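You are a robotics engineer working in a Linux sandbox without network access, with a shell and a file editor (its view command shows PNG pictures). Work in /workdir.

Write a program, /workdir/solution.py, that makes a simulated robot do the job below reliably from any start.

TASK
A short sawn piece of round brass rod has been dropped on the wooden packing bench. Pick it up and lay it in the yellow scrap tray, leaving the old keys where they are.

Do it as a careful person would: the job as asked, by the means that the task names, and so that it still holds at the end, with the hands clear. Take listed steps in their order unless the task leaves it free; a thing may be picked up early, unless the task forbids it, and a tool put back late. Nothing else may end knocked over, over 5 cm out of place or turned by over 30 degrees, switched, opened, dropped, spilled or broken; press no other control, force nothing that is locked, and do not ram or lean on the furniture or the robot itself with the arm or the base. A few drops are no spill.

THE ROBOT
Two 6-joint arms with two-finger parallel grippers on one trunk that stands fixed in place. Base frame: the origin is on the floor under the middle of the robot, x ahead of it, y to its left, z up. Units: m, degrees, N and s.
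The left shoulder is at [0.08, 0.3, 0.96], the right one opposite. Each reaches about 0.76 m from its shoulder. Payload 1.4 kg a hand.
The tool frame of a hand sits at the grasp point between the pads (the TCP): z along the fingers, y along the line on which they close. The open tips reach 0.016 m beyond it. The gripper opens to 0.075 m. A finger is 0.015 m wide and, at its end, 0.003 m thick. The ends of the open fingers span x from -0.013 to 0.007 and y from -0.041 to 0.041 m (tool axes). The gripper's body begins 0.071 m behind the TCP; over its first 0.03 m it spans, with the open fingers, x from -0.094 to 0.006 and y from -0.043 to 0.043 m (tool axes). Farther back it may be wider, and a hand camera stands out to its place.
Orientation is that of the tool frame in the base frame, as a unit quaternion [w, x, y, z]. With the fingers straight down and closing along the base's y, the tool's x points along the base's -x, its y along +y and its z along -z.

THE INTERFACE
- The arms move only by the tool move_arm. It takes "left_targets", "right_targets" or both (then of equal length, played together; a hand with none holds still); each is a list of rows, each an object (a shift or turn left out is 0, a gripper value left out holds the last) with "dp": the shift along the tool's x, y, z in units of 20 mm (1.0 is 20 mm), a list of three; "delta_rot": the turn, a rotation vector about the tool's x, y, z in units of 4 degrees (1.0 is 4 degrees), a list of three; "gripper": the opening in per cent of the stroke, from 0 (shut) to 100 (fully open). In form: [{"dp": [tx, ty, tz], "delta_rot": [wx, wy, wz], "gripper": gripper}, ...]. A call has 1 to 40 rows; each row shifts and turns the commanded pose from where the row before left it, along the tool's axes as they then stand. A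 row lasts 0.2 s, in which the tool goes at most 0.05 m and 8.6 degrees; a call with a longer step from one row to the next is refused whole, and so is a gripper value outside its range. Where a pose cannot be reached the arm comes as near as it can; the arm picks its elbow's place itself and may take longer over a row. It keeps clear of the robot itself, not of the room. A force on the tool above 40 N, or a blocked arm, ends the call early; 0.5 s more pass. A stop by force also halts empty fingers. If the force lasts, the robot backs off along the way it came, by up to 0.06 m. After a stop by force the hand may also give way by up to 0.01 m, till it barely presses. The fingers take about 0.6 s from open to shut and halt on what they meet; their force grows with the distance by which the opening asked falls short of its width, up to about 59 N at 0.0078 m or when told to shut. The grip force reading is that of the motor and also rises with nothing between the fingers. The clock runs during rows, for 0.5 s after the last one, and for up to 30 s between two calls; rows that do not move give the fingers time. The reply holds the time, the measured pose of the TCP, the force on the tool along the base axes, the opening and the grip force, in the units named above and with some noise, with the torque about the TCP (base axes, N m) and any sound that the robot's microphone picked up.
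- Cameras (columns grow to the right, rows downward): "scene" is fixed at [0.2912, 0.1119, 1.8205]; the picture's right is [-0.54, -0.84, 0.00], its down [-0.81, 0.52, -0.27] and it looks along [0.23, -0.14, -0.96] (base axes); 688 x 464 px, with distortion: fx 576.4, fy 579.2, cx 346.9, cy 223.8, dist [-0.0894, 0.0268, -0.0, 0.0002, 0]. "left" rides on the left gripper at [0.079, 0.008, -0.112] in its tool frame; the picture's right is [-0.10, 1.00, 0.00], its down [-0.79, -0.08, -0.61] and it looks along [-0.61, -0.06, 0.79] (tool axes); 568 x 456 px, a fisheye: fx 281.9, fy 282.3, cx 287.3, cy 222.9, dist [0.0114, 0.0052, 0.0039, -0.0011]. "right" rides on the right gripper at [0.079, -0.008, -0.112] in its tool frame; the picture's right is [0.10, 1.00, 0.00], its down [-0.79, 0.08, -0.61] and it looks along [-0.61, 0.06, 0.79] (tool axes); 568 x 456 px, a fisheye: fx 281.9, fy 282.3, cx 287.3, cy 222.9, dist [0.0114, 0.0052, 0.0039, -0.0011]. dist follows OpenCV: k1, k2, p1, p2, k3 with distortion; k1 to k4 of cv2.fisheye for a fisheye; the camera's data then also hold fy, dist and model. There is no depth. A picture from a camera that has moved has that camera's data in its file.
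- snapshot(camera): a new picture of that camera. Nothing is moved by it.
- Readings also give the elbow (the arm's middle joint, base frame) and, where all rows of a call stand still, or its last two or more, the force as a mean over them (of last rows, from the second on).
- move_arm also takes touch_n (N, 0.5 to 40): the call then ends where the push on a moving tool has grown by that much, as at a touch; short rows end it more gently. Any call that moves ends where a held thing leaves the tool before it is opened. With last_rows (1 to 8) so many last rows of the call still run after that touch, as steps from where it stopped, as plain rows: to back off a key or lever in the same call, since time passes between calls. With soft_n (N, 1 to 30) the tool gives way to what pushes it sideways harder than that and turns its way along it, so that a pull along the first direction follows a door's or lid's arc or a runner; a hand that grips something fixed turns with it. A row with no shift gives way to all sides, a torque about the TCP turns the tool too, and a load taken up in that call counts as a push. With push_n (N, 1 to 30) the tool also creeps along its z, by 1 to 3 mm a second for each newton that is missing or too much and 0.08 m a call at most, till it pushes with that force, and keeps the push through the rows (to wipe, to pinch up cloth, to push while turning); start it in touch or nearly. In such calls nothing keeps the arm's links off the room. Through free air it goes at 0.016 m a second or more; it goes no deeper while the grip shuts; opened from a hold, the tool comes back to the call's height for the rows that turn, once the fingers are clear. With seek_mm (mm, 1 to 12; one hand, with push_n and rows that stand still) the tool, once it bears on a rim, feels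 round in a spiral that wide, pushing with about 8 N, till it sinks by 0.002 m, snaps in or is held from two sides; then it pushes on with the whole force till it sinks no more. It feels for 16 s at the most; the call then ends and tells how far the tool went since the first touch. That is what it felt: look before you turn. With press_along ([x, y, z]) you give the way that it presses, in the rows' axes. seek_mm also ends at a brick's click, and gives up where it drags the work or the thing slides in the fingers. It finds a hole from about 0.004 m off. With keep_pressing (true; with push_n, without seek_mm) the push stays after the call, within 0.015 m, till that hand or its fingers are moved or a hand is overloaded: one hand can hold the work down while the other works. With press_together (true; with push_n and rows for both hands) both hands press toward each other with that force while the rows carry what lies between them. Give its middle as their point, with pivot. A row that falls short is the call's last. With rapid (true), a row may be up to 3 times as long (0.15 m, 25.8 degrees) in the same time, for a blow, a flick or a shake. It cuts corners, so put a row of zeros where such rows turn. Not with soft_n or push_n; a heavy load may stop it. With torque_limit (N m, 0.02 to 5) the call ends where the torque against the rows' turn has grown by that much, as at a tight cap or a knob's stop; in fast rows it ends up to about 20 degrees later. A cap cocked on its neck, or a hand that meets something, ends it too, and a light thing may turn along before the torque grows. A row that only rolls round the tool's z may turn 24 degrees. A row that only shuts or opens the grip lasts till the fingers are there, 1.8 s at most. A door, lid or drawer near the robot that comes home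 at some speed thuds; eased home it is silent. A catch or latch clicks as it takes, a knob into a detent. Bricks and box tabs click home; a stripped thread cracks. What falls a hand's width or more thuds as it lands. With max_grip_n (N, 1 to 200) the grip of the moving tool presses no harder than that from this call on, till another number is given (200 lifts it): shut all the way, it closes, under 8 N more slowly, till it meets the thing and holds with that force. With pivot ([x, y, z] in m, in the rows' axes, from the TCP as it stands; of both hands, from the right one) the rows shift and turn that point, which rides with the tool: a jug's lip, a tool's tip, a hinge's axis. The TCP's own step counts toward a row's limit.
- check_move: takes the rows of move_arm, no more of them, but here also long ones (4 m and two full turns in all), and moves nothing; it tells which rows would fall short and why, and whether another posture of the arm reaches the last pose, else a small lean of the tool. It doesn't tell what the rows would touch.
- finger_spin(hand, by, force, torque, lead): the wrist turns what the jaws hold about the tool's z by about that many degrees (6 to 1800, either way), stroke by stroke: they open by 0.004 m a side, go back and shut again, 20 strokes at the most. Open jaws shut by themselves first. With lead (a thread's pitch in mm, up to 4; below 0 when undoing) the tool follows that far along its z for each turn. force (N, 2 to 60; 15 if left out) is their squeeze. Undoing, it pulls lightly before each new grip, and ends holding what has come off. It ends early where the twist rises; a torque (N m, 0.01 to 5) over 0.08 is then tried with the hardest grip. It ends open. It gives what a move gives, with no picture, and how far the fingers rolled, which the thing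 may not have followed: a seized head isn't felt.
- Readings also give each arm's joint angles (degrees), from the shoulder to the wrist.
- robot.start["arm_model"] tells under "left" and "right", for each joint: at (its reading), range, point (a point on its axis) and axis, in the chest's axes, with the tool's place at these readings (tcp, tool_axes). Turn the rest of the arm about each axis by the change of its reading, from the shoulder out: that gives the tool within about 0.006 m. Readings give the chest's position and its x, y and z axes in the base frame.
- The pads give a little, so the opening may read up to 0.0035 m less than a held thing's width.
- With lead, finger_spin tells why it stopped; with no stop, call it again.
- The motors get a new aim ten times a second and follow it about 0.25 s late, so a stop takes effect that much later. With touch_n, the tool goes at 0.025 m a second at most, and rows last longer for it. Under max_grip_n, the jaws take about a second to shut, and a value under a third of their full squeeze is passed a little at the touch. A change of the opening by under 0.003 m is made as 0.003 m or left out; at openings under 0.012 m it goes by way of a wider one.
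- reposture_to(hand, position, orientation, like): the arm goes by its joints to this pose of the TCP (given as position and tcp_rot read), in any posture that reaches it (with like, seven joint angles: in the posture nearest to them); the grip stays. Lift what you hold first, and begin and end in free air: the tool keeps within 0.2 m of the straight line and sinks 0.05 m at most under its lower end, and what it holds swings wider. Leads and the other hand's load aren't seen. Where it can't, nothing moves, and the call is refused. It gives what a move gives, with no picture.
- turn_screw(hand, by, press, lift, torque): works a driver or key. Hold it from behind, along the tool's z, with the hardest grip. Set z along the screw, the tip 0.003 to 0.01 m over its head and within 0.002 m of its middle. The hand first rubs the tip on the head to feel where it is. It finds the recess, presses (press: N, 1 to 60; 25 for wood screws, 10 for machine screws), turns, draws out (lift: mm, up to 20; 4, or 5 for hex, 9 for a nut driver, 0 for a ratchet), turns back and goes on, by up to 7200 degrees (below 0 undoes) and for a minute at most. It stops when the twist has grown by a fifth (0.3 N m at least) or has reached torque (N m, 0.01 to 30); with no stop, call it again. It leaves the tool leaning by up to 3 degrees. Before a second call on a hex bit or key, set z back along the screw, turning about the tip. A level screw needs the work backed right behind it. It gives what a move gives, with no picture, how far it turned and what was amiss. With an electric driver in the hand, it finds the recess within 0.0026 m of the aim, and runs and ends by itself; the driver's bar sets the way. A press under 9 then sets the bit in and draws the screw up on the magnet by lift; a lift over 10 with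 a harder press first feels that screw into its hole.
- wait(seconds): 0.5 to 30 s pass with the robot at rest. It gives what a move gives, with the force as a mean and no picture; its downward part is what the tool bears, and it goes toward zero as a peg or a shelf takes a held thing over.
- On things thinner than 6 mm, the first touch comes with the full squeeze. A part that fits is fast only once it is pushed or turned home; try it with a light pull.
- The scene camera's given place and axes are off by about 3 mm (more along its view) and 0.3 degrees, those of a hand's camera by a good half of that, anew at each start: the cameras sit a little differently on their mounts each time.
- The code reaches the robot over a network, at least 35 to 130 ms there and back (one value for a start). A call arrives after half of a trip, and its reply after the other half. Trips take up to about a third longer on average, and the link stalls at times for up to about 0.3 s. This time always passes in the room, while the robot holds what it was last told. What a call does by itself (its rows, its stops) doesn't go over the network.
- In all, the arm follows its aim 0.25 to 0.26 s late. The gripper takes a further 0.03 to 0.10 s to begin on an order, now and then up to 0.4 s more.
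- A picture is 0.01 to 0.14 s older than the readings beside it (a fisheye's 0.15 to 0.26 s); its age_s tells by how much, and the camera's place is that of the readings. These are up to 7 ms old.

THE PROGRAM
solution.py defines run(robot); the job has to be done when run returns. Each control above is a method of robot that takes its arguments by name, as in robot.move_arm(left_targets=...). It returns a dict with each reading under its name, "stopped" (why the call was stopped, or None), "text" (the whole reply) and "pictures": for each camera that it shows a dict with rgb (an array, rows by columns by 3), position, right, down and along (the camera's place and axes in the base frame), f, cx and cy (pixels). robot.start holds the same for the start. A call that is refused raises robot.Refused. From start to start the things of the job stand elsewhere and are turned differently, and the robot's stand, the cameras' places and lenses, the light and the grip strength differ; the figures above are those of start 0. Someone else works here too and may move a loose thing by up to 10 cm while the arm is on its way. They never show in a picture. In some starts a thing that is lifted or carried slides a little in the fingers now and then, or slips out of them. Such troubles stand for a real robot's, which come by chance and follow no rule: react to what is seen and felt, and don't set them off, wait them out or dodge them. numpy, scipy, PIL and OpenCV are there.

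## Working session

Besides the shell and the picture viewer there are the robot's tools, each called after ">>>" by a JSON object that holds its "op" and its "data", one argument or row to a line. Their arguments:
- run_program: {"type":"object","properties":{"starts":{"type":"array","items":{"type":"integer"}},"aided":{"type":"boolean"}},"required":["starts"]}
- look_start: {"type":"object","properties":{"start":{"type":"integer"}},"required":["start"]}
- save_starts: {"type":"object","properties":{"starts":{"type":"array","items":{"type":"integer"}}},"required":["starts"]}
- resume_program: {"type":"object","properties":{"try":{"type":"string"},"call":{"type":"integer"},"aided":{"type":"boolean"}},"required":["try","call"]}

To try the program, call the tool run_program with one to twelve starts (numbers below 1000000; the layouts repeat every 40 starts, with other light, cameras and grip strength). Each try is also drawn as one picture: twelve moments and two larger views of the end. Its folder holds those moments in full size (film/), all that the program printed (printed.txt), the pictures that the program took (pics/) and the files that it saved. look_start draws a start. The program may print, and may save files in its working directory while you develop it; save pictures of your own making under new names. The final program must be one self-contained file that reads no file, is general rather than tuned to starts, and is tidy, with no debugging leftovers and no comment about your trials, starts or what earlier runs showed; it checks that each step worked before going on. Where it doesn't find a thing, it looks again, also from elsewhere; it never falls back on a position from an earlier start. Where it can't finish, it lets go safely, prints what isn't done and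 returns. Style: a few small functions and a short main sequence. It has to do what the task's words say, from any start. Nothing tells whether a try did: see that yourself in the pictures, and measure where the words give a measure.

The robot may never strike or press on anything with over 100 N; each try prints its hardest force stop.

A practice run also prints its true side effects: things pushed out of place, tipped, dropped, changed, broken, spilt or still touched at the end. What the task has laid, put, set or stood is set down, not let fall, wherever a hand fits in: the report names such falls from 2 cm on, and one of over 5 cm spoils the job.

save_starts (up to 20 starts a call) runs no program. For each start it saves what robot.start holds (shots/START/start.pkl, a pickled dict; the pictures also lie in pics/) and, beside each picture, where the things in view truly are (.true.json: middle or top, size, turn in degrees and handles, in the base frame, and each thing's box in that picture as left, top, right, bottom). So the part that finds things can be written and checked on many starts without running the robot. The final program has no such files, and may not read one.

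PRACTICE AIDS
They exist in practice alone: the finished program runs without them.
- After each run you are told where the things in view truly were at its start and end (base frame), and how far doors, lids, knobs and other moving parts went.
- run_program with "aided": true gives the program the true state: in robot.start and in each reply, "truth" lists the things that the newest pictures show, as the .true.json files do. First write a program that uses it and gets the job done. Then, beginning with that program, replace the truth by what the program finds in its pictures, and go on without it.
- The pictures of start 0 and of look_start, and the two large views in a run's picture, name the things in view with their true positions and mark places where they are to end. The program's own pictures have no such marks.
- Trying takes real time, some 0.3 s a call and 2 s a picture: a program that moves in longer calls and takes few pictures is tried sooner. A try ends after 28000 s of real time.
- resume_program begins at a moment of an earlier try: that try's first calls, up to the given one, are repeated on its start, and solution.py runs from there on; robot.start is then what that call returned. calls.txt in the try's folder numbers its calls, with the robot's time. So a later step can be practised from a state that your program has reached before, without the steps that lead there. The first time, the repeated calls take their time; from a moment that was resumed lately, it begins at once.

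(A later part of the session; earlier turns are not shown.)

>>> {"op": "run_program", "data": {
  "starts": [2024,2025,2026,2027,2028,2029,2030,2031,2032,2033,2034,2035],
  "aided": false
}}

```text
start 2024: the program ran to its end; ended at 104 s after 58 calls; force stops 0; side effects: none; picture: runs/032_start2024/film.png
truly, at the start (base frame, m): plug follower middle [0.586, 0.24, 0.886], turned -63.0 degrees; brass scrap tray top [0.636, -0.063, 0.883], turned 23.0 degrees; shop rag middle [0.652, -0.451, 0.881], its own corners [[0.5, -0.335, 0.881], [0.533, -0.593, 0.881], [0.794, -0.563, 0.881], [0.762, -0.306, 0.883]], 100% lying open; polishing cloth middle [0.6, 0.551, 0.881], its own corners [[0.448, 0.627, 0.881], [0.449, 0.623, 0.883], [0.749, 0.623, 0.883], [0.749, 0.624, 0.881]], 52% lying open; brass scrap tray middle [0.636, -0.063, 0.895], turned 23.0 degrees; old key middle [0.77, -0.249, 0.881], turned -76.0 degrees; old key middle [0.77, 0.38, 0.881], turned -100.0 degrees; old key middle [0.82, -0.229, 0.881], turned -65.0 degrees; old key middle [0.82, 0.4, 0.881], turned -108.0 degrees
truly, at the end (base frame, m): plug follower middle [0.637, -0.06, 0.889], turned 19.0 degrees; brass scrap tray top [0.636, -0.063, 0.883], turned 23.0 degrees; shop rag middle [0.652, -0.451, 0.881], its own corners [[0.5, -0.335, 0.881], [0.533, -0.593, 0.881], [0.794, -0.563, 0.881], [0.762, -0.306, 0.883]], 100% lying open; polishing cloth middle [0.6, 0.551, 0.881], its own corners [[0.448, 0.627, 0.881], [0.449, 0.623, 0.883], [0.749, 0.623, 0.883], [0.749, 0.624, 0.881]], 52% lying open; brass scrap tray middle [0.636, -0.063, 0.895], turned 23.0 degrees
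Setback: the rod is no longer where it was.
Done: the rod lies in the yellow tray.

start 2025: the program ran to its end; ended at 94 s after 52 calls; force stops 0; side effects: none; picture: runs/032_start2025/film.png
truly, at the start (base frame, m): plug follower middle [0.633, 0.135, 0.886], turned -21.0 degrees; brass scrap tray top [0.568, -0.082, 0.883], turned 48.0 degrees; brass scrap tray middle [0.568, -0.082, 0.895], turned 48.0 degrees; shop rag middle [0.702, -0.451, 0.881], its own corners [[0.55, -0.335, 0.881], [0.583, -0.593, 0.881], [0.844, -0.563, 0.881], [0.812, -0.306, 0.883]], 100% lying open; polishing cloth middle [0.65, 0.551, 0.881], its own corners [[0.498, 0.627, 0.881], [0.499, 0.623, 0.883], [0.799, 0.623, 0.883], [0.799, 0.624, 0.881]], 52% lying open; old key middle [0.82, -0.249, 0.881], turned -76.0 degrees; old key middle [0.82, 0.417, 0.881], turned -100.0 degrees
truly, at the end (base frame, m): plug follower middle [0.566, -0.082, 0.889], turned 35.0 degrees; brass scrap tray top [0.568, -0.082, 0.883], turned 48.0 degrees; brass scrap tray middle [0.568, -0.082, 0.895], turned 48.0 degrees; shop rag middle [0.702, -0.451, 0.881], its own corners [[0.55, -0.335, 0.881], [0.583, -0.593, 0.881], [0.844, -0.563, 0.881], [0.812, -0.306, 0.883]], 100% lying open; polishing cloth middle [0.65, 0.551, 0.881], its own corners [[0.498, 0.627, 0.881], [0.499, 0.623, 0.883], [0.799, 0.623, 0.883], [0.799, 0.624, 0.881]], 52% lying open
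Done: the rod lies in the yellow tray.

start 2026: the program ran to its end; ended at 156 s after 87 calls; force stops 0; side effects: none; picture: runs/032_start2026/film.png
truly, at the start (base frame, m): plug follower middle [0.508, 0.261, 0.886], turned -153.0 degrees; brass scrap tray top [0.585, -0.075, 0.883], turned 62.0 degrees; brass scrap tray middle [0.585, -0.075, 0.895], turned 62.0 degrees; shop rag middle [0.652, -0.451, 0.881], its own corners [[0.5, -0.335, 0.881], [0.533, -0.593, 0.881], [0.794, -0.563, 0.881], [0.762, -0.306, 0.883]], 100% lying open; old key middle [0.707, 0.331, 0.881], turned -100.0 degrees; polishing cloth middle [0.6, 0.551, 0.881], its own corners [[0.448, 0.627, 0.881], [0.449, 0.623, 0.883], [0.749, 0.623, 0.883], [0.749, 0.624, 0.881]], 52% lying open; old key middle [0.757, 0.351, 0.881], turned -108.0 degrees; old key middle [0.77, -0.249, 0.881], turned -76.0 degrees; old key middle [0.82, -0.229, 0.881], turned -65.0 degrees
truly, at the end (base frame, m): plug follower middle [0.573, -0.07, 0.889], turned -108.0 degrees; brass scrap tray top [0.595, -0.071, 0.883], turned 63.0 degrees; brass scrap tray middle [0.595, -0.071, 0.895], turned 63.0 degrees; shop rag middle [0.652, -0.451, 0.881], its own corners [[0.5, -0.335, 0.881], [0.533, -0.593, 0.881], [0.794, -0.563, 0.881], [0.762, -0.306, 0.883]], 100% lying open; polishing cloth middle [0.6, 0.551, 0.881], its own corners [[0.448, 0.627, 0.881], [0.449, 0.623, 0.883], [0.749, 0.623, 0.883], [0.749, 0.624, 0.881]], 52% lying open; old key middle [0.707, 0.331, 0.881], turned -100.0 degrees
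Setback: the right hand missed the rod or caught something else with it.
Done: the rod lies in the yellow tray.

start 2027: the program ran to its end; ended at 71 s after 38 calls; force stops 0; side effects: none; picture: runs/032_start2027/film.png
truly, at the start (base frame, m): plug follower middle [0.669, -0.015, 0.886], turned -136.0 degrees; brass scrap tray top [0.546, -0.133, 0.883], turned 92.0 degrees; brass scrap tray middle [0.546, -0.133, 0.895], turned 92.0 degrees; polishing cloth middle [0.6, 0.501, 0.881], its own corners [[0.448, 0.577, 0.881], [0.449, 0.573, 0.883], [0.749, 0.573, 0.883], [0.749, 0.574, 0.881]], 52% lying open; shop rag middle [0.652, -0.501, 0.881], its own corners [[0.5, -0.385, 0.881], [0.533, -0.643, 0.881], [0.794, -0.613, 0.881], [0.762, -0.356, 0.883]], 100% lying open; old key middle [0.77, -0.299, 0.881], turned -76.0 degrees; old key middle [0.82, -0.279, 0.881], turned -65.0 degrees
truly, at the end (base frame, m): plug follower middle [0.561, -0.134, 0.889], turned -92.0 degrees; brass scrap tray top [0.543, -0.133, 0.883], turned 92.0 degrees; brass scrap tray middle [0.543, -0.133, 0.895], turned 92.0 degrees; polishing cloth middle [0.6, 0.501, 0.881], its own corners [[0.448, 0.577, 0.881], [0.449, 0.573, 0.883], [0.749, 0.573, 0.883], [0.749, 0.574, 0.881]], 52% lying open; shop rag middle [0.652, -0.501, 0.881], its own corners [[0.5, -0.385, 0.881], [0.533, -0.643, 0.881], [0.794, -0.613, 0.881], [0.762, -0.356, 0.883]], 100% lying open
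Done: the rod lies in the yellow tray.

start 2028: the program ran to its end; ended at 73 s after 41 calls; force stops 0; side effects: none; picture: runs/032_start2028/film.png
truly, at the start (base frame, m): plug follower middle [0.68, 0.213, 0.886], turned 148.0 degrees; brass scrap tray top [0.655, 0.041, 0.883], turned -53.0 degrees; shop rag middle [0.652, -0.401, 0.881], its own corners [[0.5, -0.285, 0.881], [0.533, -0.543, 0.881], [0.794, -0.513, 0.881], [0.762, -0.256, 0.883]], 100% lying open; old key middle [0.74, 0.381, 0.881], turned -100.0 degrees; brass scrap tray middle [0.655, 0.041, 0.895], turned -53.0 degrees; polishing cloth middle [0.6, 0.601, 0.881], its own corners [[0.448, 0.677, 0.881], [0.449, 0.673, 0.883], [0.749, 0.673, 0.883], [0.749, 0.674, 0.881]], 52% lying open; old key middle [0.77, -0.199, 0.881], turned -76.0 degrees; old key middle [0.79, 0.401, 0.881], turned -108.0 degrees; old key middle [0.82, -0.179, 0.881], turned -65.0 degrees
truly, at the end (base frame, m): plug follower middle [0.676, 0.046, 0.889], turned 116.0 degrees; brass scrap tray top [0.655, 0.04, 0.883], turned -53.0 degrees; shop rag middle [0.652, -0.401, 0.881], its own corners [[0.5, -0.285, 0.881], [0.533, -0.543, 0.881], [0.794, -0.513, 0.881], [0.762, -0.256, 0.883]], 100% lying open; polishing cloth middle [0.6, 0.601, 0.881], its own corners [[0.448, 0.677, 0.881], [0.449, 0.673, 0.883], [0.749, 0.673, 0.883], [0.749, 0.674, 0.881]], 52% lying open; brass scrap tray middle [0.655, 0.04, 0.895], turned -53.0 degrees; old key middle [0.74, 0.381, 0.881], turned -100.0 degrees
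Setback: the left hand missed the rod or caught something else with it.
Done: the rod lies in the yellow tray.

start 2029: the program ran to its end; ended at 75 s after 43 calls; force stops 0; side effects: none; picture: runs/032_start2029/film.png
truly, at the start (base frame, m): plug follower middle [0.69, 0.045, 0.886], turned 32.0 degrees; brass scrap tray top [0.589, -0.117, 0.883], turned -162.0 degrees; brass scrap tray middle [0.589, -0.117, 0.895], turned -162.0 degrees; polishing cloth middle [0.65, 0.501, 0.881], its own corners [[0.498, 0.577, 0.881], [0.499, 0.573, 0.883], [0.799, 0.573, 0.883], [0.799, 0.574, 0.881]], 52% lying open; shop rag middle [0.702, -0.501, 0.881], its own corners [[0.55, -0.385, 0.881], [0.583, -0.643, 0.881], [0.844, -0.613, 0.881], [0.812, -0.356, 0.883]], 100% lying open; old key middle [0.777, 0.281, 0.881], turned -100.0 degrees; old key middle [0.82, -0.299, 0.881], turned -76.0 degrees; old key middle [0.827, 0.301, 0.881], turned -108.0 degrees
truly, at the end (base frame, m): plug follower middle [0.591, -0.113, 0.889], turned 16.0 degrees; brass scrap tray top [0.589, -0.12, 0.883], turned -161.0 degrees; brass scrap tray middle [0.589, -0.12, 0.895], turned -161.0 degrees; polishing cloth middle [0.65, 0.501, 0.881], its own corners [[0.498, 0.577, 0.881], [0.499, 0.573, 0.883], [0.799, 0.573, 0.883], [0.799, 0.574, 0.881]], 52% lying open; shop rag middle [0.702, -0.501, 0.881], its own corners [[0.55, -0.385, 0.881], [0.583, -0.643, 0.881], [0.844, -0.613, 0.881], [0.812, -0.356, 0.883]], 100% lying open
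Done: the rod lies in the yellow tray.

start 2030: the program ran to its end; ended at 115 s after 66 calls; force stops 0; side effects: none; picture: runs/032_start2030/film.png
truly, at the start (base frame, m): plug follower middle [0.688, 0.126, 0.886], turned 19.0 degrees; brass scrap tray top [0.546, -0.12, 0.883], turned -154.0 degrees; brass scrap tray middle [0.546, -0.12, 0.895], turned -154.0 degrees; polishing cloth middle [0.6, 0.501, 0.881], its own corners [[0.448, 0.577, 0.881], [0.449, 0.573, 0.883], [0.749, 0.573, 0.883], [0.749, 0.574, 0.881]], 52% lying open; shop rag middle [0.652, -0.501, 0.881], its own corners [[0.5, -0.385, 0.881], [0.533, -0.643, 0.881], [0.794, -0.613, 0.881], [0.762, -0.356, 0.883]], 100% lying open; old key middle [0.77, -0.299, 0.881], turned -76.0 degrees; old key middle [0.82, -0.279, 0.881], turned -65.0 degrees
truly, at the end (base frame, m): plug follower middle [0.553, -0.116, 0.889], turned 31.0 degrees; brass scrap tray top [0.543, -0.116, 0.883], turned -154.0 degrees; brass scrap tray middle [0.543, -0.116, 0.895], turned -154.0 degrees; polishing cloth middle [0.6, 0.501, 0.881], its own corners [[0.448, 0.577, 0.881], [0.449, 0.573, 0.883], [0.749, 0.573, 0.883], [0.749, 0.574, 0.881]], 52% lying open; shop rag middle [0.652, -0.501, 0.881], its own corners [[0.5, -0.385, 0.881], [0.533, -0.643, 0.881], [0.794, -0.613, 0.881], [0.762, -0.356, 0.883]], 100% lying open
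Setback: the right hand missed the rod or caught something else with it.
Done: the rod lies in the yellow tray.

start 2031: the program ran to its end; ended at 90 s after 55 calls; force stops 0; side effects: none; picture: runs/032_start2031/film.png
truly, at the start (base frame, m): plug follower middle [0.646, 0.083, 0.886], turned 75.0 degrees; brass scrap tray top [0.621, -0.147, 0.883], turned 74.0 degrees; brass scrap tray middle [0.621, -0.147, 0.895], turned 74.0 degrees; shop rag middle [0.702, -0.451, 0.881], its own corners [[0.55, -0.335, 0.881], [0.583, -0.593, 0.881], [0.844, -0.563, 0.881], [0.812, -0.306, 0.883]], 100% lying open; polishing cloth middle [0.65, 0.551, 0.881], its own corners [[0.498, 0.627, 0.881], [0.499, 0.623, 0.883], [0.799, 0.623, 0.883], [0.799, 0.624, 0.881]], 52% lying open; old key middle [0.82, -0.249, 0.881], turned -76.0 degrees
truly, at the end (base frame, m): plug follower middle [0.634, -0.143, 0.889], turned -124.0 degrees; brass scrap tray top [0.621, -0.147, 0.883], turned 74.0 degrees; brass scrap tray middle [0.621, -0.147, 0.895], turned 74.0 degrees; shop rag middle [0.702, -0.451, 0.881], its own corners [[0.55, -0.335, 0.881], [0.583, -0.593, 0.881], [0.844, -0.563, 0.881], [0.812, -0.306, 0.883]], 100% lying open; polishing cloth middle [0.65, 0.551, 0.881], its own corners [[0.498, 0.627, 0.881], [0.499, 0.623, 0.883], [0.799, 0.623, 0.883], [0.799, 0.624, 0.881]], 52% lying open
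Done: the rod lies in the yellow tray.

start 2032: the program ran to its end; ended at 45 s after 27 calls; force stops 0; side effects: none; picture: runs/032_start2032/film.png
truly, at the start (base frame, m): plug follower middle [0.51, 0.185, 0.886], turned 129.0 degrees; brass scrap tray top [0.572, 0.011, 0.883], turned 21.0 degrees; shop rag middle [0.652, -0.451, 0.881], its own corners [[0.5, -0.335, 0.881], [0.533, -0.593, 0.881], [0.794, -0.563, 0.881], [0.762, -0.306, 0.883]], 100% lying open; polishing cloth middle [0.6, 0.551, 0.881], its own corners [[0.448, 0.627, 0.881], [0.449, 0.623, 0.883], [0.749, 0.623, 0.883], [0.749, 0.624, 0.881]], 52% lying open; brass scrap tray middle [0.572, 0.011, 0.895], turned 21.0 degrees; old key middle [0.77, 0.277, 0.881], turned -100.0 degrees; old key middle [0.77, -0.249, 0.881], turned -76.0 degrees; old key middle [0.82, 0.297, 0.881], turned -108.0 degrees; old key middle [0.82, -0.229, 0.881], turned -65.0 degrees
truly, at the end (base frame, m): plug follower middle [0.575, 0.003, 0.889], turned -161.0 degrees; brass scrap tray top [0.572, 0.011, 0.883], turned 22.0 degrees; shop rag middle [0.652, -0.451, 0.881], its own corners [[0.5, -0.335, 0.881], [0.533, -0.593, 0.881], [0.794, -0.563, 0.881], [0.762, -0.306, 0.883]], 100% lying open; polishing cloth middle [0.6, 0.551, 0.881], its own corners [[0.448, 0.627, 0.881], [0.449, 0.623, 0.883], [0.749, 0.623, 0.883], [0.749, 0.624, 0.881]], 52% lying open; brass scrap tray middle [0.572, 0.011, 0.895], turned 22.0 degrees
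Done: the rod lies in the yellow tray.

start 2033: the program ran to its end; ended at 99 s after 54 calls; force stops 0; side effects: none; picture: runs/032_start2033/film.png
truly, at the start (base frame, m): plug follower middle [0.68, 0.186, 0.886], turned 4.0 degrees; brass scrap tray top [0.568, -0.058, 0.883], turned 40.0 degrees; polishing cloth middle [0.6, 0.501, 0.881], its own corners [[0.448, 0.577, 0.881], [0.449, 0.573, 0.883], [0.749, 0.573, 0.883], [0.749, 0.574, 0.881]], 52% lying open; brass scrap tray middle [0.568, -0.058, 0.895], turned 40.0 degrees; shop rag middle [0.652, -0.501, 0.881], its own corners [[0.5, -0.385, 0.881], [0.533, -0.643, 0.881], [0.794, -0.613, 0.881], [0.762, -0.356, 0.883]], 100% lying open; old key middle [0.77, -0.299, 0.881], turned -76.0 degrees; old key middle [0.77, 0.319, 0.881], turned -100.0 degrees; old key middle [0.82, -0.279, 0.881], turned -65.0 degrees; old key middle [0.82, 0.339, 0.881], turned -108.0 degrees
truly, at the end (base frame, m): plug follower middle [0.58, -0.07, 0.889], turned 36.0 degrees; brass scrap tray top [0.566, -0.055, 0.883], turned 40.0 degrees; brass scrap tray middle [0.566, -0.055, 0.895], turned 40.0 degrees; polishing cloth middle [0.6, 0.501, 0.881], its own corners [[0.448, 0.577, 0.881], [0.449, 0.573, 0.883], [0.749, 0.573, 0.883], [0.749, 0.574, 0.881]], 52% lying open; shop rag middle [0.652, -0.501, 0.881], its own corners [[0.5, -0.385, 0.881], [0.533, -0.643, 0.881], [0.794, -0.613, 0.881], [0.762, -0.356, 0.883]], 100% lying open
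Setback: the left hand missed the rod or caught something else with it.
Setback: a move of the left arm ended early (stopped in row 11 (left hand): the held thing left the tool; the commanded pose is now the measured one).
Done: the rod lies in the yellow tray.

start 2034: the program ran to its end; ended at 100 s after 55 calls; force stops 0; side effects: none; picture: runs/032_start2034/film.png
truly, at the start (base frame, m): plug follower middle [0.571, 0.271, 0.886], turned 128.0 degrees; brass scrap tray top [0.587, 0.035, 0.883], turned 145.0 degrees; shop rag middle [0.652, -0.401, 0.881], its own corners [[0.5, -0.285, 0.881], [0.533, -0.543, 0.881], [0.794, -0.513, 0.881], [0.762, -0.256, 0.883]], 100% lying open; brass scrap tray middle [0.587, 0.035, 0.895], turned 145.0 degrees; polishing cloth middle [0.6, 0.601, 0.881], its own corners [[0.448, 0.677, 0.881], [0.449, 0.673, 0.883], [0.749, 0.673, 0.883], [0.749, 0.674, 0.881]], 52% lying open; old key middle [0.77, -0.199, 0.881], turned -76.0 degrees; old key middle [0.82, -0.179, 0.881], turned -65.0 degrees; old key middle [0.836, 0.381, 0.881], turned -100.0 degrees
truly, at the end (base frame, m): plug follower middle [0.598, 0.036, 0.889], turned 149.0 degrees; brass scrap tray top [0.587, 0.035, 0.883], turned 145.0 degrees; shop rag middle [0.652, -0.401, 0.881], its own corners [[0.5, -0.285, 0.881], [0.533, -0.543, 0.881], [0.794, -0.513, 0.881], [0.762, -0.256, 0.883]], 100% lying open; brass scrap tray middle [0.587, 0.035, 0.895], turned 145.0 degrees; polishing cloth middle [0.6, 0.601, 0.881], its own corners [[0.448, 0.677, 0.881], [0.449, 0.673, 0.883], [0.749, 0.673, 0.883], [0.749, 0.674, 0.881]], 52% lying open
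Setback: a move of the left arm ended early (stopped in row 8 (left hand): the held thing left the tool; the commanded pose is now the measured one).
Setback: a move of the left arm ended early (stopped in row 8 (left hand): the held thing left the tool; the commanded pose is now the measured one).
Done: the rod lies in the yellow tray.

start 2035: the program ran to its end; ended at 116 s after 65 calls; force stops 0; side effects: none; picture: runs/032_start2035/film.png
truly, at the start (base frame, m): plug follower middle [0.543, 0.111, 0.886], turned -15.0 degrees; brass scrap tray top [0.63, -0.096, 0.883], turned 133.0 degrees; brass scrap tray middle [0.63, -0.096, 0.895], turned 133.0 degrees; shop rag middle [0.702, -0.401, 0.881], its own corners [[0.55, -0.285, 0.881], [0.583, -0.543, 0.881], [0.844, -0.513, 0.881], [0.812, -0.256, 0.883]], 100% lying open; old key middle [0.75, 0.381, 0.881], turned -100.0 degrees; polishing cloth middle [0.65, 0.601, 0.881], its own corners [[0.498, 0.677, 0.881], [0.499, 0.673, 0.883], [0.799, 0.673, 0.883], [0.799, 0.674, 0.881]], 52% lying open; old key middle [0.8, 0.401, 0.881], turned -108.0 degrees; old key middle [0.82, -0.199, 0.881], turned -76.0 degrees
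truly, at the end (base frame, m): plug follower middle [0.639, -0.086, 0.889], turned -40.0 degrees; brass scrap tray top [0.643, -0.097, 0.883], turned 132.0 degrees; brass scrap tray middle [0.643, -0.097, 0.895], turned 132.0 degrees; shop rag middle [0.702, -0.401, 0.881], its own corners [[0.55, -0.285, 0.881], [0.583, -0.543, 0.881], [0.844, -0.513, 0.881], [0.812, -0.256, 0.883]], 100% lying open
Setback: the right hand missed the rod or caught something else with it.
Done: the rod lies in the yellow tray.
```

View /workdir/runs/032_start2035/film.png

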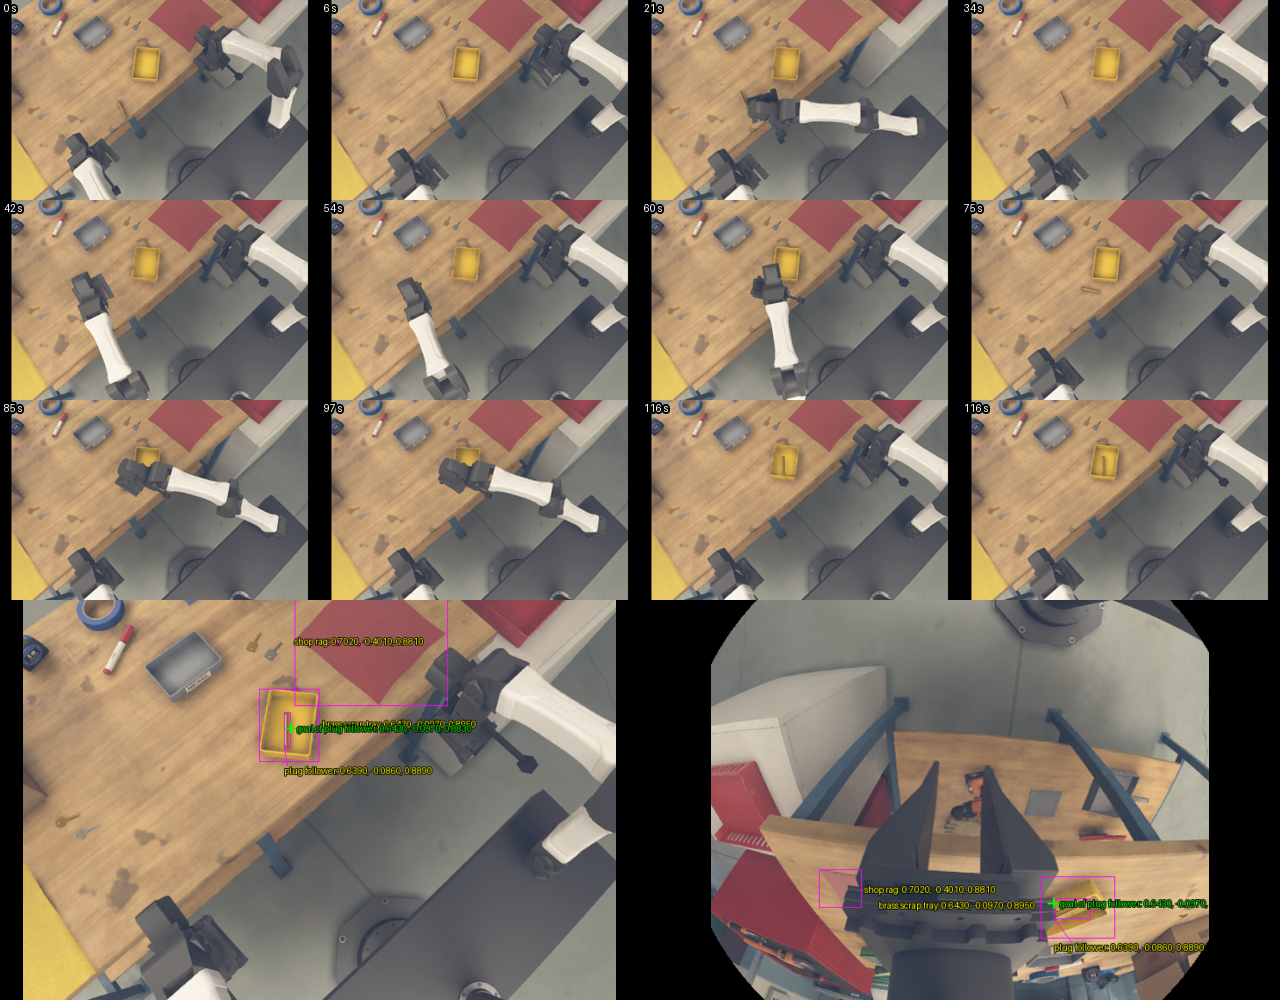

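>>> {"op": "run_program", "data": {
  "starts": [2036,2037,2038,2039,2040,2041,2042,2043,2044,2045,2046,2047],
  "aided": false
}}

```text
start 2036: the program ran to its end; ended at 166 s after 90 calls; force stops 0; side effects: none; picture: runs/033_start2036/film.png
truly, at the start (base frame, m): plug follower middle [0.6, 0.134, 0.886], turned -133.0 degrees; brass scrap tray top [0.675, -0.068, 0.883], turned -99.0 degrees; shop rag middle [0.652, -0.451, 0.881], its own corners [[0.5, -0.335, 0.881], [0.533, -0.593, 0.881], [0.794, -0.563, 0.881], [0.762, -0.306, 0.883]], 100% lying open; old key middle [0.705, 0.331, 0.881], turned -100.0 degrees; polishing cloth middle [0.6, 0.551, 0.881], its own corners [[0.448, 0.627, 0.881], [0.449, 0.623, 0.883], [0.749, 0.623, 0.883], [0.749, 0.624, 0.881]], 52% lying open; brass scrap tray middle [0.675, -0.068, 0.895], turned -99.0 degrees; old key middle [0.755, 0.351, 0.881], turned -108.0 degrees; old key middle [0.77, -0.249, 0.881], turned -76.0 degrees; old key middle [0.82, -0.229, 0.881], turned -65.0 degrees
truly, at the end (base frame, m): plug follower middle [0.683, -0.072, 0.889], turned -100.0 degrees; brass scrap tray top [0.671, -0.066, 0.883], turned -100.0 degrees; shop rag middle [0.652, -0.451, 0.881], its own corners [[0.5, -0.335, 0.881], [0.533, -0.593, 0.881], [0.794, -0.563, 0.881], [0.762, -0.306, 0.883]], 100% lying open; polishing cloth middle [0.6, 0.551, 0.881], its own corners [[0.448, 0.627, 0.881], [0.449, 0.623, 0.883], [0.749, 0.623, 0.883], [0.749, 0.624, 0.881]], 52% lying open; old key middle [0.705, 0.331, 0.881], turned -100.0 degrees; brass scrap tray middle [0.671, -0.066, 0.895], turned -100.0 degrees; old key middle [0.755, 0.351, 0.881], turned -108.0 degrees
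Setback: the left hand missed the rod or caught something else with it.
Setback: a move of the left arm ended early (stopped in row 10 (left hand): the held thing left the tool; the commanded pose is now the measured one).
Setback: a move of the left arm ended early (stopped in row 9 (left hand): the held thing left the tool; the commanded pose is now the measured one).
Done: the rod lies in the yellow tray.

start 2037: the program ran to its end; ended at 148 s after 80 calls; force stops 0; side effects: none; picture: runs/033_start2037/film.png
truly, at the start (base frame, m): plug follower middle [0.631, 0.102, 0.886], turned -126.0 degrees; brass scrap tray top [0.711, -0.111, 0.883], turned -164.0 degrees; polishing cloth middle [0.6, 0.501, 0.881], its own corners [[0.448, 0.577, 0.881], [0.449, 0.573, 0.883], [0.749, 0.573, 0.883], [0.749, 0.574, 0.881]], 52% lying open; shop rag middle [0.652, -0.501, 0.881], its own corners [[0.5, -0.385, 0.881], [0.533, -0.643, 0.881], [0.794, -0.613, 0.881], [0.762, -0.356, 0.883]], 100% lying open; brass scrap tray middle [0.711, -0.111, 0.895], turned -164.0 degrees; old key middle [0.77, -0.299, 0.881], turned -76.0 degrees; old key middle [0.77, 0.24, 0.881], turned -100.0 degrees; old key middle [0.82, -0.279, 0.881], turned -65.0 degrees; old key middle [0.82, 0.26, 0.881], turned -108.0 degrees
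truly, at the end (base frame, m): plug follower middle [0.722, -0.1, 0.889], turned 155.0 degrees; brass scrap tray top [0.71, -0.113, 0.883], turned -164.0 degrees; polishing cloth middle [0.6, 0.501, 0.881], its own corners [[0.448, 0.577, 0.881], [0.449, 0.573, 0.883], [0.749, 0.573, 0.883], [0.749, 0.574, 0.881]], 52% lying open; shop rag middle [0.652, -0.501, 0.881], its own corners [[0.5, -0.385, 0.881], [0.533, -0.643, 0.881], [0.794, -0.613, 0.881], [0.762, -0.356, 0.883]], 100% lying open; brass scrap tray middle [0.71, -0.113, 0.895], turned -164.0 degrees
Setback: a move of the left arm ended early (stopped in row 6 (left hand): the held thing left the tool; the commanded pose is now the measured one).
Setback: the right hand missed the rod or caught something else with it.
Done: the rod lies in the yellow tray.

start 2038: the program ran to its end; ended at 100 s after 55 calls; force stops 0; side effects: none; picture: runs/033_start2038/film.png
truly, at the start (base frame, m): plug follower middle [0.634, 0.027, 0.886], turned 33.0 degrees; brass scrap tray top [0.645, -0.137, 0.883], turned -149.0 degrees; brass scrap tray middle [0.645, -0.137, 0.895], turned -149.0 degrees; shop rag middle [0.652, -0.451, 0.881], its own corners [[0.5, -0.335, 0.881], [0.533, -0.593, 0.881], [0.794, -0.563, 0.881], [0.762, -0.306, 0.883]], 100% lying open; polishing cloth middle [0.6, 0.551, 0.881], its own corners [[0.448, 0.627, 0.881], [0.449, 0.623, 0.883], [0.749, 0.623, 0.883], [0.749, 0.624, 0.881]], 52% lying open; old key middle [0.77, -0.249, 0.881], turned -76.0 degrees; old key middle [0.77, 0.251, 0.881], turned -100.0 degrees; old key middle [0.82, 0.271, 0.881], turned -108.0 degrees; old key middle [0.82, -0.229, 0.881], turned -65.0 degrees
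truly, at the end (base frame, m): plug follower middle [0.649, -0.144, 0.889], turned 27.0 degrees; brass scrap tray top [0.645, -0.137, 0.883], turned -149.0 degrees; brass scrap tray middle [0.645, -0.137, 0.895], turned -149.0 degrees; shop rag middle [0.652, -0.451, 0.881], its own corners [[0.5, -0.335, 0.881], [0.533, -0.593, 0.881], [0.794, -0.563, 0.881], [0.762, -0.306, 0.883]], 100% lying open; polishing cloth middle [0.6, 0.551, 0.881], its own corners [[0.448, 0.627, 0.881], [0.449, 0.623, 0.883], [0.749, 0.623, 0.883], [0.749, 0.624, 0.881]], 52% lying open
Setback: a move of the right arm ended early (stopped in row 7 (right hand): the held thing left the tool; the commanded pose is now the measured one).
Setback: the right hand missed the rod or caught something else with it.
Done: the rod lies in the yellow tray.

start 2039: the program ran to its end; ended at 93 s after 48 calls; force stops 0; side effects: none; picture: runs/033_start2039/film.png
truly, at the start (base frame, m): plug follower middle [0.665, 0.056, 0.886], turned 50.0 degrees; brass scrap tray top [0.571, -0.096, 0.883], turned 55.0 degrees; brass scrap tray middle [0.571, -0.096, 0.895], turned 55.0 degrees; polishing cloth middle [0.6, 0.501, 0.881], its own corners [[0.448, 0.577, 0.881], [0.449, 0.573, 0.883], [0.749, 0.573, 0.883], [0.749, 0.574, 0.881]], 52% lying open; old key middle [0.702, 0.281, 0.881], turned -100.0 degrees; shop rag middle [0.652, -0.501, 0.881], its own corners [[0.5, -0.385, 0.881], [0.533, -0.643, 0.881], [0.794, -0.613, 0.881], [0.762, -0.356, 0.883]], 100% lying open; old key middle [0.752, 0.301, 0.881], turned -108.0 degrees; old key middle [0.77, -0.299, 0.881], turned -76.0 degrees; old key middle [0.82, -0.279, 0.881], turned -65.0 degrees
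truly, at the end (base frame, m): plug follower middle [0.574, -0.1, 0.889], turned 54.0 degrees; brass scrap tray top [0.571, -0.096, 0.883], turned 55.0 degrees; brass scrap tray middle [0.571, -0.096, 0.895], turned 55.0 degrees; polishing cloth middle [0.6, 0.501, 0.881], its own corners [[0.448, 0.577, 0.881], [0.449, 0.573, 0.883], [0.749, 0.573, 0.883], [0.749, 0.574, 0.881]], 52% lying open; old key middle [0.702, 0.281, 0.881], turned -100.0 degrees; shop rag middle [0.652, -0.501, 0.881], its own corners [[0.5, -0.385, 0.881], [0.533, -0.643, 0.881], [0.794, -0.613, 0.881], [0.762, -0.356, 0.883]], 100% lying open; old key middle [0.752, 0.301, 0.881], turned -108.0 degrees
Setback: the rod is no longer where it was.
Done: the rod lies in the yellow tray.

start 2040: the program ran to its end; ended at 78 s after 40 calls; force stops 0; side effects: none; picture: runs/033_start2040/film.png
truly, at the start (base frame, m): plug follower middle [0.733, 0.085, 0.886], turned -45.0 degrees; brass scrap tray top [0.583, -0.079, 0.883], turned 109.0 degrees; brass scrap tray middle [0.583, -0.079, 0.895], turned 109.0 degrees; shop rag middle [0.652, -0.451, 0.881], its own corners [[0.5, -0.335, 0.881], [0.533, -0.593, 0.881], [0.794, -0.563, 0.881], [0.762, -0.306, 0.883]], 100% lying open; polishing cloth middle [0.6, 0.551, 0.881], its own corners [[0.448, 0.627, 0.881], [0.449, 0.623, 0.883], [0.749, 0.623, 0.883], [0.749, 0.624, 0.881]], 52% lying open; old key middle [0.77, -0.249, 0.881], turned -76.0 degrees; old key middle [0.82, -0.229, 0.881], turned -65.0 degrees
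truly, at the end (base frame, m): plug follower middle [0.602, -0.069, 0.889], turned -79.0 degrees; brass scrap tray top [0.582, -0.079, 0.883], turned 109.0 degrees; brass scrap tray middle [0.582, -0.079, 0.895], turned 109.0 degrees; shop rag middle [0.652, -0.451, 0.881], its own corners [[0.5, -0.335, 0.881], [0.533, -0.593, 0.881], [0.794, -0.563, 0.881], [0.762, -0.306, 0.883]], 100% lying open; polishing cloth middle [0.6, 0.551, 0.881], its own corners [[0.448, 0.627, 0.881], [0.449, 0.623, 0.883], [0.749, 0.623, 0.883], [0.749, 0.624, 0.881]], 52% lying open
Done: the rod lies in the yellow tray.

start 2041: the program ran to its end; ended at 79 s after 42 calls; force stops 0; side effects: none; picture: runs/033_start2041/film.png
truly, at the start (base frame, m): plug follower middle [0.516, 0.151, 0.886], turned 31.0 degrees; brass scrap tray top [0.627, -0.089, 0.883], turned 96.0 degrees; shop rag middle [0.652, -0.451, 0.881], its own corners [[0.5, -0.335, 0.881], [0.533, -0.593, 0.881], [0.794, -0.563, 0.881], [0.762, -0.306, 0.883]], 100% lying open; brass scrap tray middle [0.627, -0.089, 0.895], turned 96.0 degrees; polishing cloth middle [0.6, 0.551, 0.881], its own corners [[0.448, 0.627, 0.881], [0.449, 0.623, 0.883], [0.749, 0.623, 0.883], [0.749, 0.624, 0.881]], 52% lying open; old key middle [0.77, -0.249, 0.881], turned -76.0 degrees; old key middle [0.82, -0.229, 0.881], turned -65.0 degrees; old key middle [0.832, 0.331, 0.881], turned -100.0 degrees
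truly, at the end (base frame, m): plug follower middle [0.637, -0.088, 0.889], turned 76.0 degrees; brass scrap tray top [0.632, -0.082, 0.883], turned 98.0 degrees; shop rag middle [0.652, -0.451, 0.881], its own corners [[0.5, -0.335, 0.881], [0.533, -0.593, 0.881], [0.794, -0.563, 0.881], [0.762, -0.306, 0.883]], 100% lying open; brass scrap tray middle [0.632, -0.082, 0.895], turned 98.0 degrees; polishing cloth middle [0.6, 0.551, 0.881], its own corners [[0.448, 0.627, 0.881], [0.449, 0.623, 0.883], [0.749, 0.623, 0.883], [0.749, 0.624, 0.881]], 52% lying open
Setback: the right hand missed the rod or caught something else with it.
Done: the rod lies in the yellow tray.

start 2042: the program ran to its end; ended at 74 s after 42 calls; force stops 0; side effects: none; picture: runs/033_start2042/film.png
truly, at the start (base frame, m): plug follower middle [0.59, 0.301, 0.886], turned -145.0 degrees; brass scrap tray top [0.519, -0.092, 0.883], turned -109.0 degrees; brass scrap tray middle [0.519, -0.092, 0.895], turned -109.0 degrees; shop rag middle [0.652, -0.401, 0.881], its own corners [[0.5, -0.285, 0.881], [0.533, -0.543, 0.881], [0.794, -0.513, 0.881], [0.762, -0.256, 0.883]], 100% lying open; polishing cloth middle [0.6, 0.601, 0.881], its own corners [[0.448, 0.677, 0.881], [0.449, 0.673, 0.883], [0.749, 0.673, 0.883], [0.749, 0.674, 0.881]], 52% lying open; old key middle [0.77, -0.199, 0.881], turned -76.0 degrees; old key middle [0.795, 0.381, 0.881], turned -100.0 degrees; old key middle [0.82, -0.179, 0.881], turned -65.0 degrees
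truly, at the end (base frame, m): plug follower middle [0.544, -0.098, 0.889], turned 74.0 degrees; brass scrap tray top [0.517, -0.093, 0.883], turned -109.0 degrees; brass scrap tray middle [0.517, -0.093, 0.895], turned -109.0 degrees; shop rag middle [0.652, -0.401, 0.881], its own corners [[0.5, -0.285, 0.881], [0.533, -0.543, 0.881], [0.794, -0.513, 0.881], [0.762, -0.256, 0.883]], 100% lying open; polishing cloth middle [0.6, 0.601, 0.881], its own corners [[0.448, 0.677, 0.881], [0.449, 0.673, 0.883], [0.749, 0.673, 0.883], [0.749, 0.674, 0.881]], 52% lying open
Setback: the left hand missed the rod or caught something else with it.
Done: the rod lies in the yellow tray.

start 2043: the program ran to its end; ended at 49 s after 28 calls; force stops 0; side effects: none; picture: runs/033_start2043/film.png
truly, at the start (base frame, m): plug follower middle [0.592, 0.004, 0.886], turned -57.0 degrees; brass scrap tray top [0.664, -0.133, 0.883], turned -23.0 degrees; brass scrap tray middle [0.664, -0.133, 0.895], turned -23.0 degrees; polishing cloth middle [0.65, 0.501, 0.881], its own corners [[0.498, 0.577, 0.881], [0.499, 0.573, 0.883], [0.799, 0.573, 0.883], [0.799, 0.574, 0.881]], 52% lying open; shop rag middle [0.702, -0.501, 0.881], its own corners [[0.55, -0.385, 0.881], [0.583, -0.643, 0.881], [0.844, -0.613, 0.881], [0.812, -0.356, 0.883]], 100% lying open; old key middle [0.82, -0.299, 0.881], turned -76.0 degrees; old key middle [0.82, 0.213, 0.881], turned -100.0 degrees
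truly, at the end (base frame, m): plug follower middle [0.686, -0.131, 0.889], turned -22.0 degrees; brass scrap tray top [0.664, -0.133, 0.883], turned -23.0 degrees; brass scrap tray middle [0.664, -0.133, 0.895], turned -23.0 degrees; polishing cloth middle [0.65, 0.501, 0.881], its own corners [[0.498, 0.577, 0.881], [0.499, 0.573, 0.883], [0.799, 0.573, 0.883], [0.799, 0.574, 0.881]], 52% lying open; shop rag middle [0.702, -0.501, 0.881], its own corners [[0.55, -0.385, 0.881], [0.583, -0.643, 0.881], [0.844, -0.613, 0.881], [0.812, -0.356, 0.883]], 100% lying open
Done: the rod lies in the yellow tray.

start 2044: the program ran to its end; ended at 75 s after 42 calls; force stops 0; side effects: none; picture: runs/033_start2044/film.png
truly, at the start (base frame, m): plug follower middle [0.507, 0.232, 0.886], turned -54.0 degrees; brass scrap tray top [0.562, 0.062, 0.883], turned 165.0 degrees; shop rag middle [0.652, -0.401, 0.881], its own corners [[0.5, -0.285, 0.881], [0.533, -0.543, 0.881], [0.794, -0.513, 0.881], [0.762, -0.256, 0.883]], 100% lying open; brass scrap tray middle [0.562, 0.062, 0.895], turned 165.0 degrees; old key middle [0.707, 0.381, 0.881], turned -100.0 degrees; polishing cloth middle [0.6, 0.601, 0.881], its own corners [[0.448, 0.677, 0.881], [0.449, 0.673, 0.883], [0.749, 0.673, 0.883], [0.749, 0.674, 0.881]], 52% lying open; old key middle [0.757, 0.401, 0.881], turned -108.0 degrees; old key middle [0.77, -0.199, 0.881], turned -76.0 degrees; old key middle [0.82, -0.179, 0.881], turned -65.0 degrees
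truly, at the end (base frame, m): plug follower middle [0.568, 0.063, 0.889], turned -5.0 degrees; brass scrap tray top [0.562, 0.062, 0.883], turned 165.0 degrees; brass scrap tray middle [0.562, 0.062, 0.895], turned 165.0 degrees; shop rag middle [0.652, -0.401, 0.881], its own corners [[0.5, -0.285, 0.881], [0.533, -0.543, 0.881], [0.794, -0.513, 0.881], [0.762, -0.256, 0.883]], 100% lying open; old key middle [0.707, 0.381, 0.881], turned -100.0 degrees; polishing cloth middle [0.6, 0.601, 0.881], its own corners [[0.448, 0.677, 0.881], [0.449, 0.673, 0.883], [0.749, 0.673, 0.883], [0.749, 0.674, 0.881]], 52% lying open
Setback: a move of the left arm ended early (stopped in row 7 (left hand): the held thing left the tool; the commanded pose is now the measured one).
Done: the rod lies in the yellow tray.

start 2045: the program ran to its end; ended at 151 s after 74 calls; force stops 0; side effects: none; picture: runs/033_start2045/film.png
truly, at the start (base frame, m): plug follower middle [0.81, 0.083, 0.886], turned 157.0 degrees; brass scrap tray top [0.692, -0.193, 0.883], turned 87.0 degrees; brass scrap tray middle [0.692, -0.193, 0.895], turned 87.0 degrees; polishing cloth middle [0.65, 0.501, 0.881], its own corners [[0.498, 0.577, 0.881], [0.499, 0.573, 0.883], [0.799, 0.573, 0.883], [0.799, 0.574, 0.881]], 52% lying open; shop rag middle [0.702, -0.501, 0.881], its own corners [[0.55, -0.385, 0.881], [0.583, -0.643, 0.881], [0.844, -0.613, 0.881], [0.812, -0.356, 0.883]], 100% lying open; old key middle [0.82, -0.299, 0.881], turned -76.0 degrees; old key middle [0.848, 0.281, 0.881], turned -100.0 degrees
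truly, at the end (base frame, m): plug follower middle [0.713, -0.191, 0.889], turned -105.0 degrees; brass scrap tray top [0.691, -0.193, 0.883], turned 87.0 degrees; brass scrap tray middle [0.691, -0.193, 0.895], turned 87.0 degrees; polishing cloth middle [0.65, 0.501, 0.881], its own corners [[0.498, 0.577, 0.881], [0.499, 0.573, 0.883], [0.799, 0.573, 0.883], [0.799, 0.574, 0.881]], 52% lying open; shop rag middle [0.702, -0.501, 0.881], its own corners [[0.55, -0.385, 0.881], [0.583, -0.643, 0.881], [0.844, -0.613, 0.881], [0.812, -0.356, 0.883]], 100% lying open
Done: the rod lies in the yellow tray.

start 2046: the program ran to its end; ended at 50 s after 27 calls; force stops 0; side effects: none; picture: runs/033_start2046/film.png
truly, at the start (base frame, m): plug follower middle [0.529, 0.04, 0.886], turned -46.0 degrees; brass scrap tray top [0.545, -0.192, 0.883], turned 83.0 degrees; brass scrap tray middle [0.545, -0.192, 0.895], turned 83.0 degrees; polishing cloth middle [0.6, 0.501, 0.881], its own corners [[0.448, 0.577, 0.881], [0.449, 0.573, 0.883], [0.749, 0.573, 0.883], [0.749, 0.574, 0.881]], 52% lying open; shop rag middle [0.652, -0.501, 0.881], its own corners [[0.5, -0.385, 0.881], [0.533, -0.643, 0.881], [0.794, -0.613, 0.881], [0.762, -0.356, 0.883]], 100% lying open; old key middle [0.77, -0.299, 0.881], turned -76.0 degrees; old key middle [0.77, 0.222, 0.881], turned -100.0 degrees; old key middle [0.82, -0.279, 0.881], turned -65.0 degrees; old key middle [0.82, 0.242, 0.881], turned -108.0 degrees
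truly, at the end (base frame, m): plug follower middle [0.558, -0.196, 0.889], turned 72.0 degrees; brass scrap tray top [0.545, -0.192, 0.883], turned 83.0 degrees; brass scrap tray middle [0.545, -0.192, 0.895], turned 83.0 degrees; polishing cloth middle [0.6, 0.501, 0.881], its own corners [[0.448, 0.577, 0.881], [0.449, 0.573, 0.883], [0.749, 0.573, 0.883], [0.749, 0.574, 0.881]], 52% lying open; shop rag middle [0.652, -0.501, 0.881], its own corners [[0.5, -0.385, 0.881], [0.533, -0.643, 0.881], [0.794, -0.613, 0.881], [0.762, -0.356, 0.883]], 100% lying open
Done: the rod lies in the yellow tray.

start 2047: the program ran to its end; ended at 90 s after 47 calls; force stops 0; side effects: none; picture: runs/033_start2047/film.png
truly, at the start (base frame, m): plug follower middle [0.701, 0.157, 0.886], turned 156.0 degrees; brass scrap tray top [0.62, -0.082, 0.883], turned -42.0 degrees; shop rag middle [0.652, -0.451, 0.881], its own corners [[0.5, -0.335, 0.881], [0.533, -0.593, 0.881], [0.794, -0.563, 0.881], [0.762, -0.306, 0.883]], 100% lying open; brass scrap tray middle [0.62, -0.082, 0.895], turned -42.0 degrees; polishing cloth middle [0.6, 0.551, 0.881], its own corners [[0.448, 0.627, 0.881], [0.449, 0.623, 0.883], [0.749, 0.623, 0.883], [0.749, 0.624, 0.881]], 52% lying open; old key middle [0.77, -0.249, 0.881], turned -76.0 degrees; old key middle [0.82, -0.229, 0.881], turned -65.0 degrees; old key middle [0.83, 0.331, 0.881], turned -100.0 degrees
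truly, at the end (base frame, m): plug follower middle [0.631, -0.086, 0.889], turned 109.0 degrees; brass scrap tray top [0.619, -0.083, 0.883], turned -42.0 degrees; shop rag middle [0.652, -0.451, 0.881], its own corners [[0.5, -0.335, 0.881], [0.533, -0.593, 0.881], [0.794, -0.563, 0.881], [0.762, -0.306, 0.883]], 100% lying open; brass scrap tray middle [0.619, -0.083, 0.895], turned -42.0 degrees; polishing cloth middle [0.6, 0.551, 0.881], its own corners [[0.448, 0.627, 0.881], [0.449, 0.623, 0.883], [0.749, 0.623, 0.883], [0.749, 0.624, 0.881]], 52% lying open
Setback: the rod is no longer where it was.
Done: the rod lies in the yellow tray.
```

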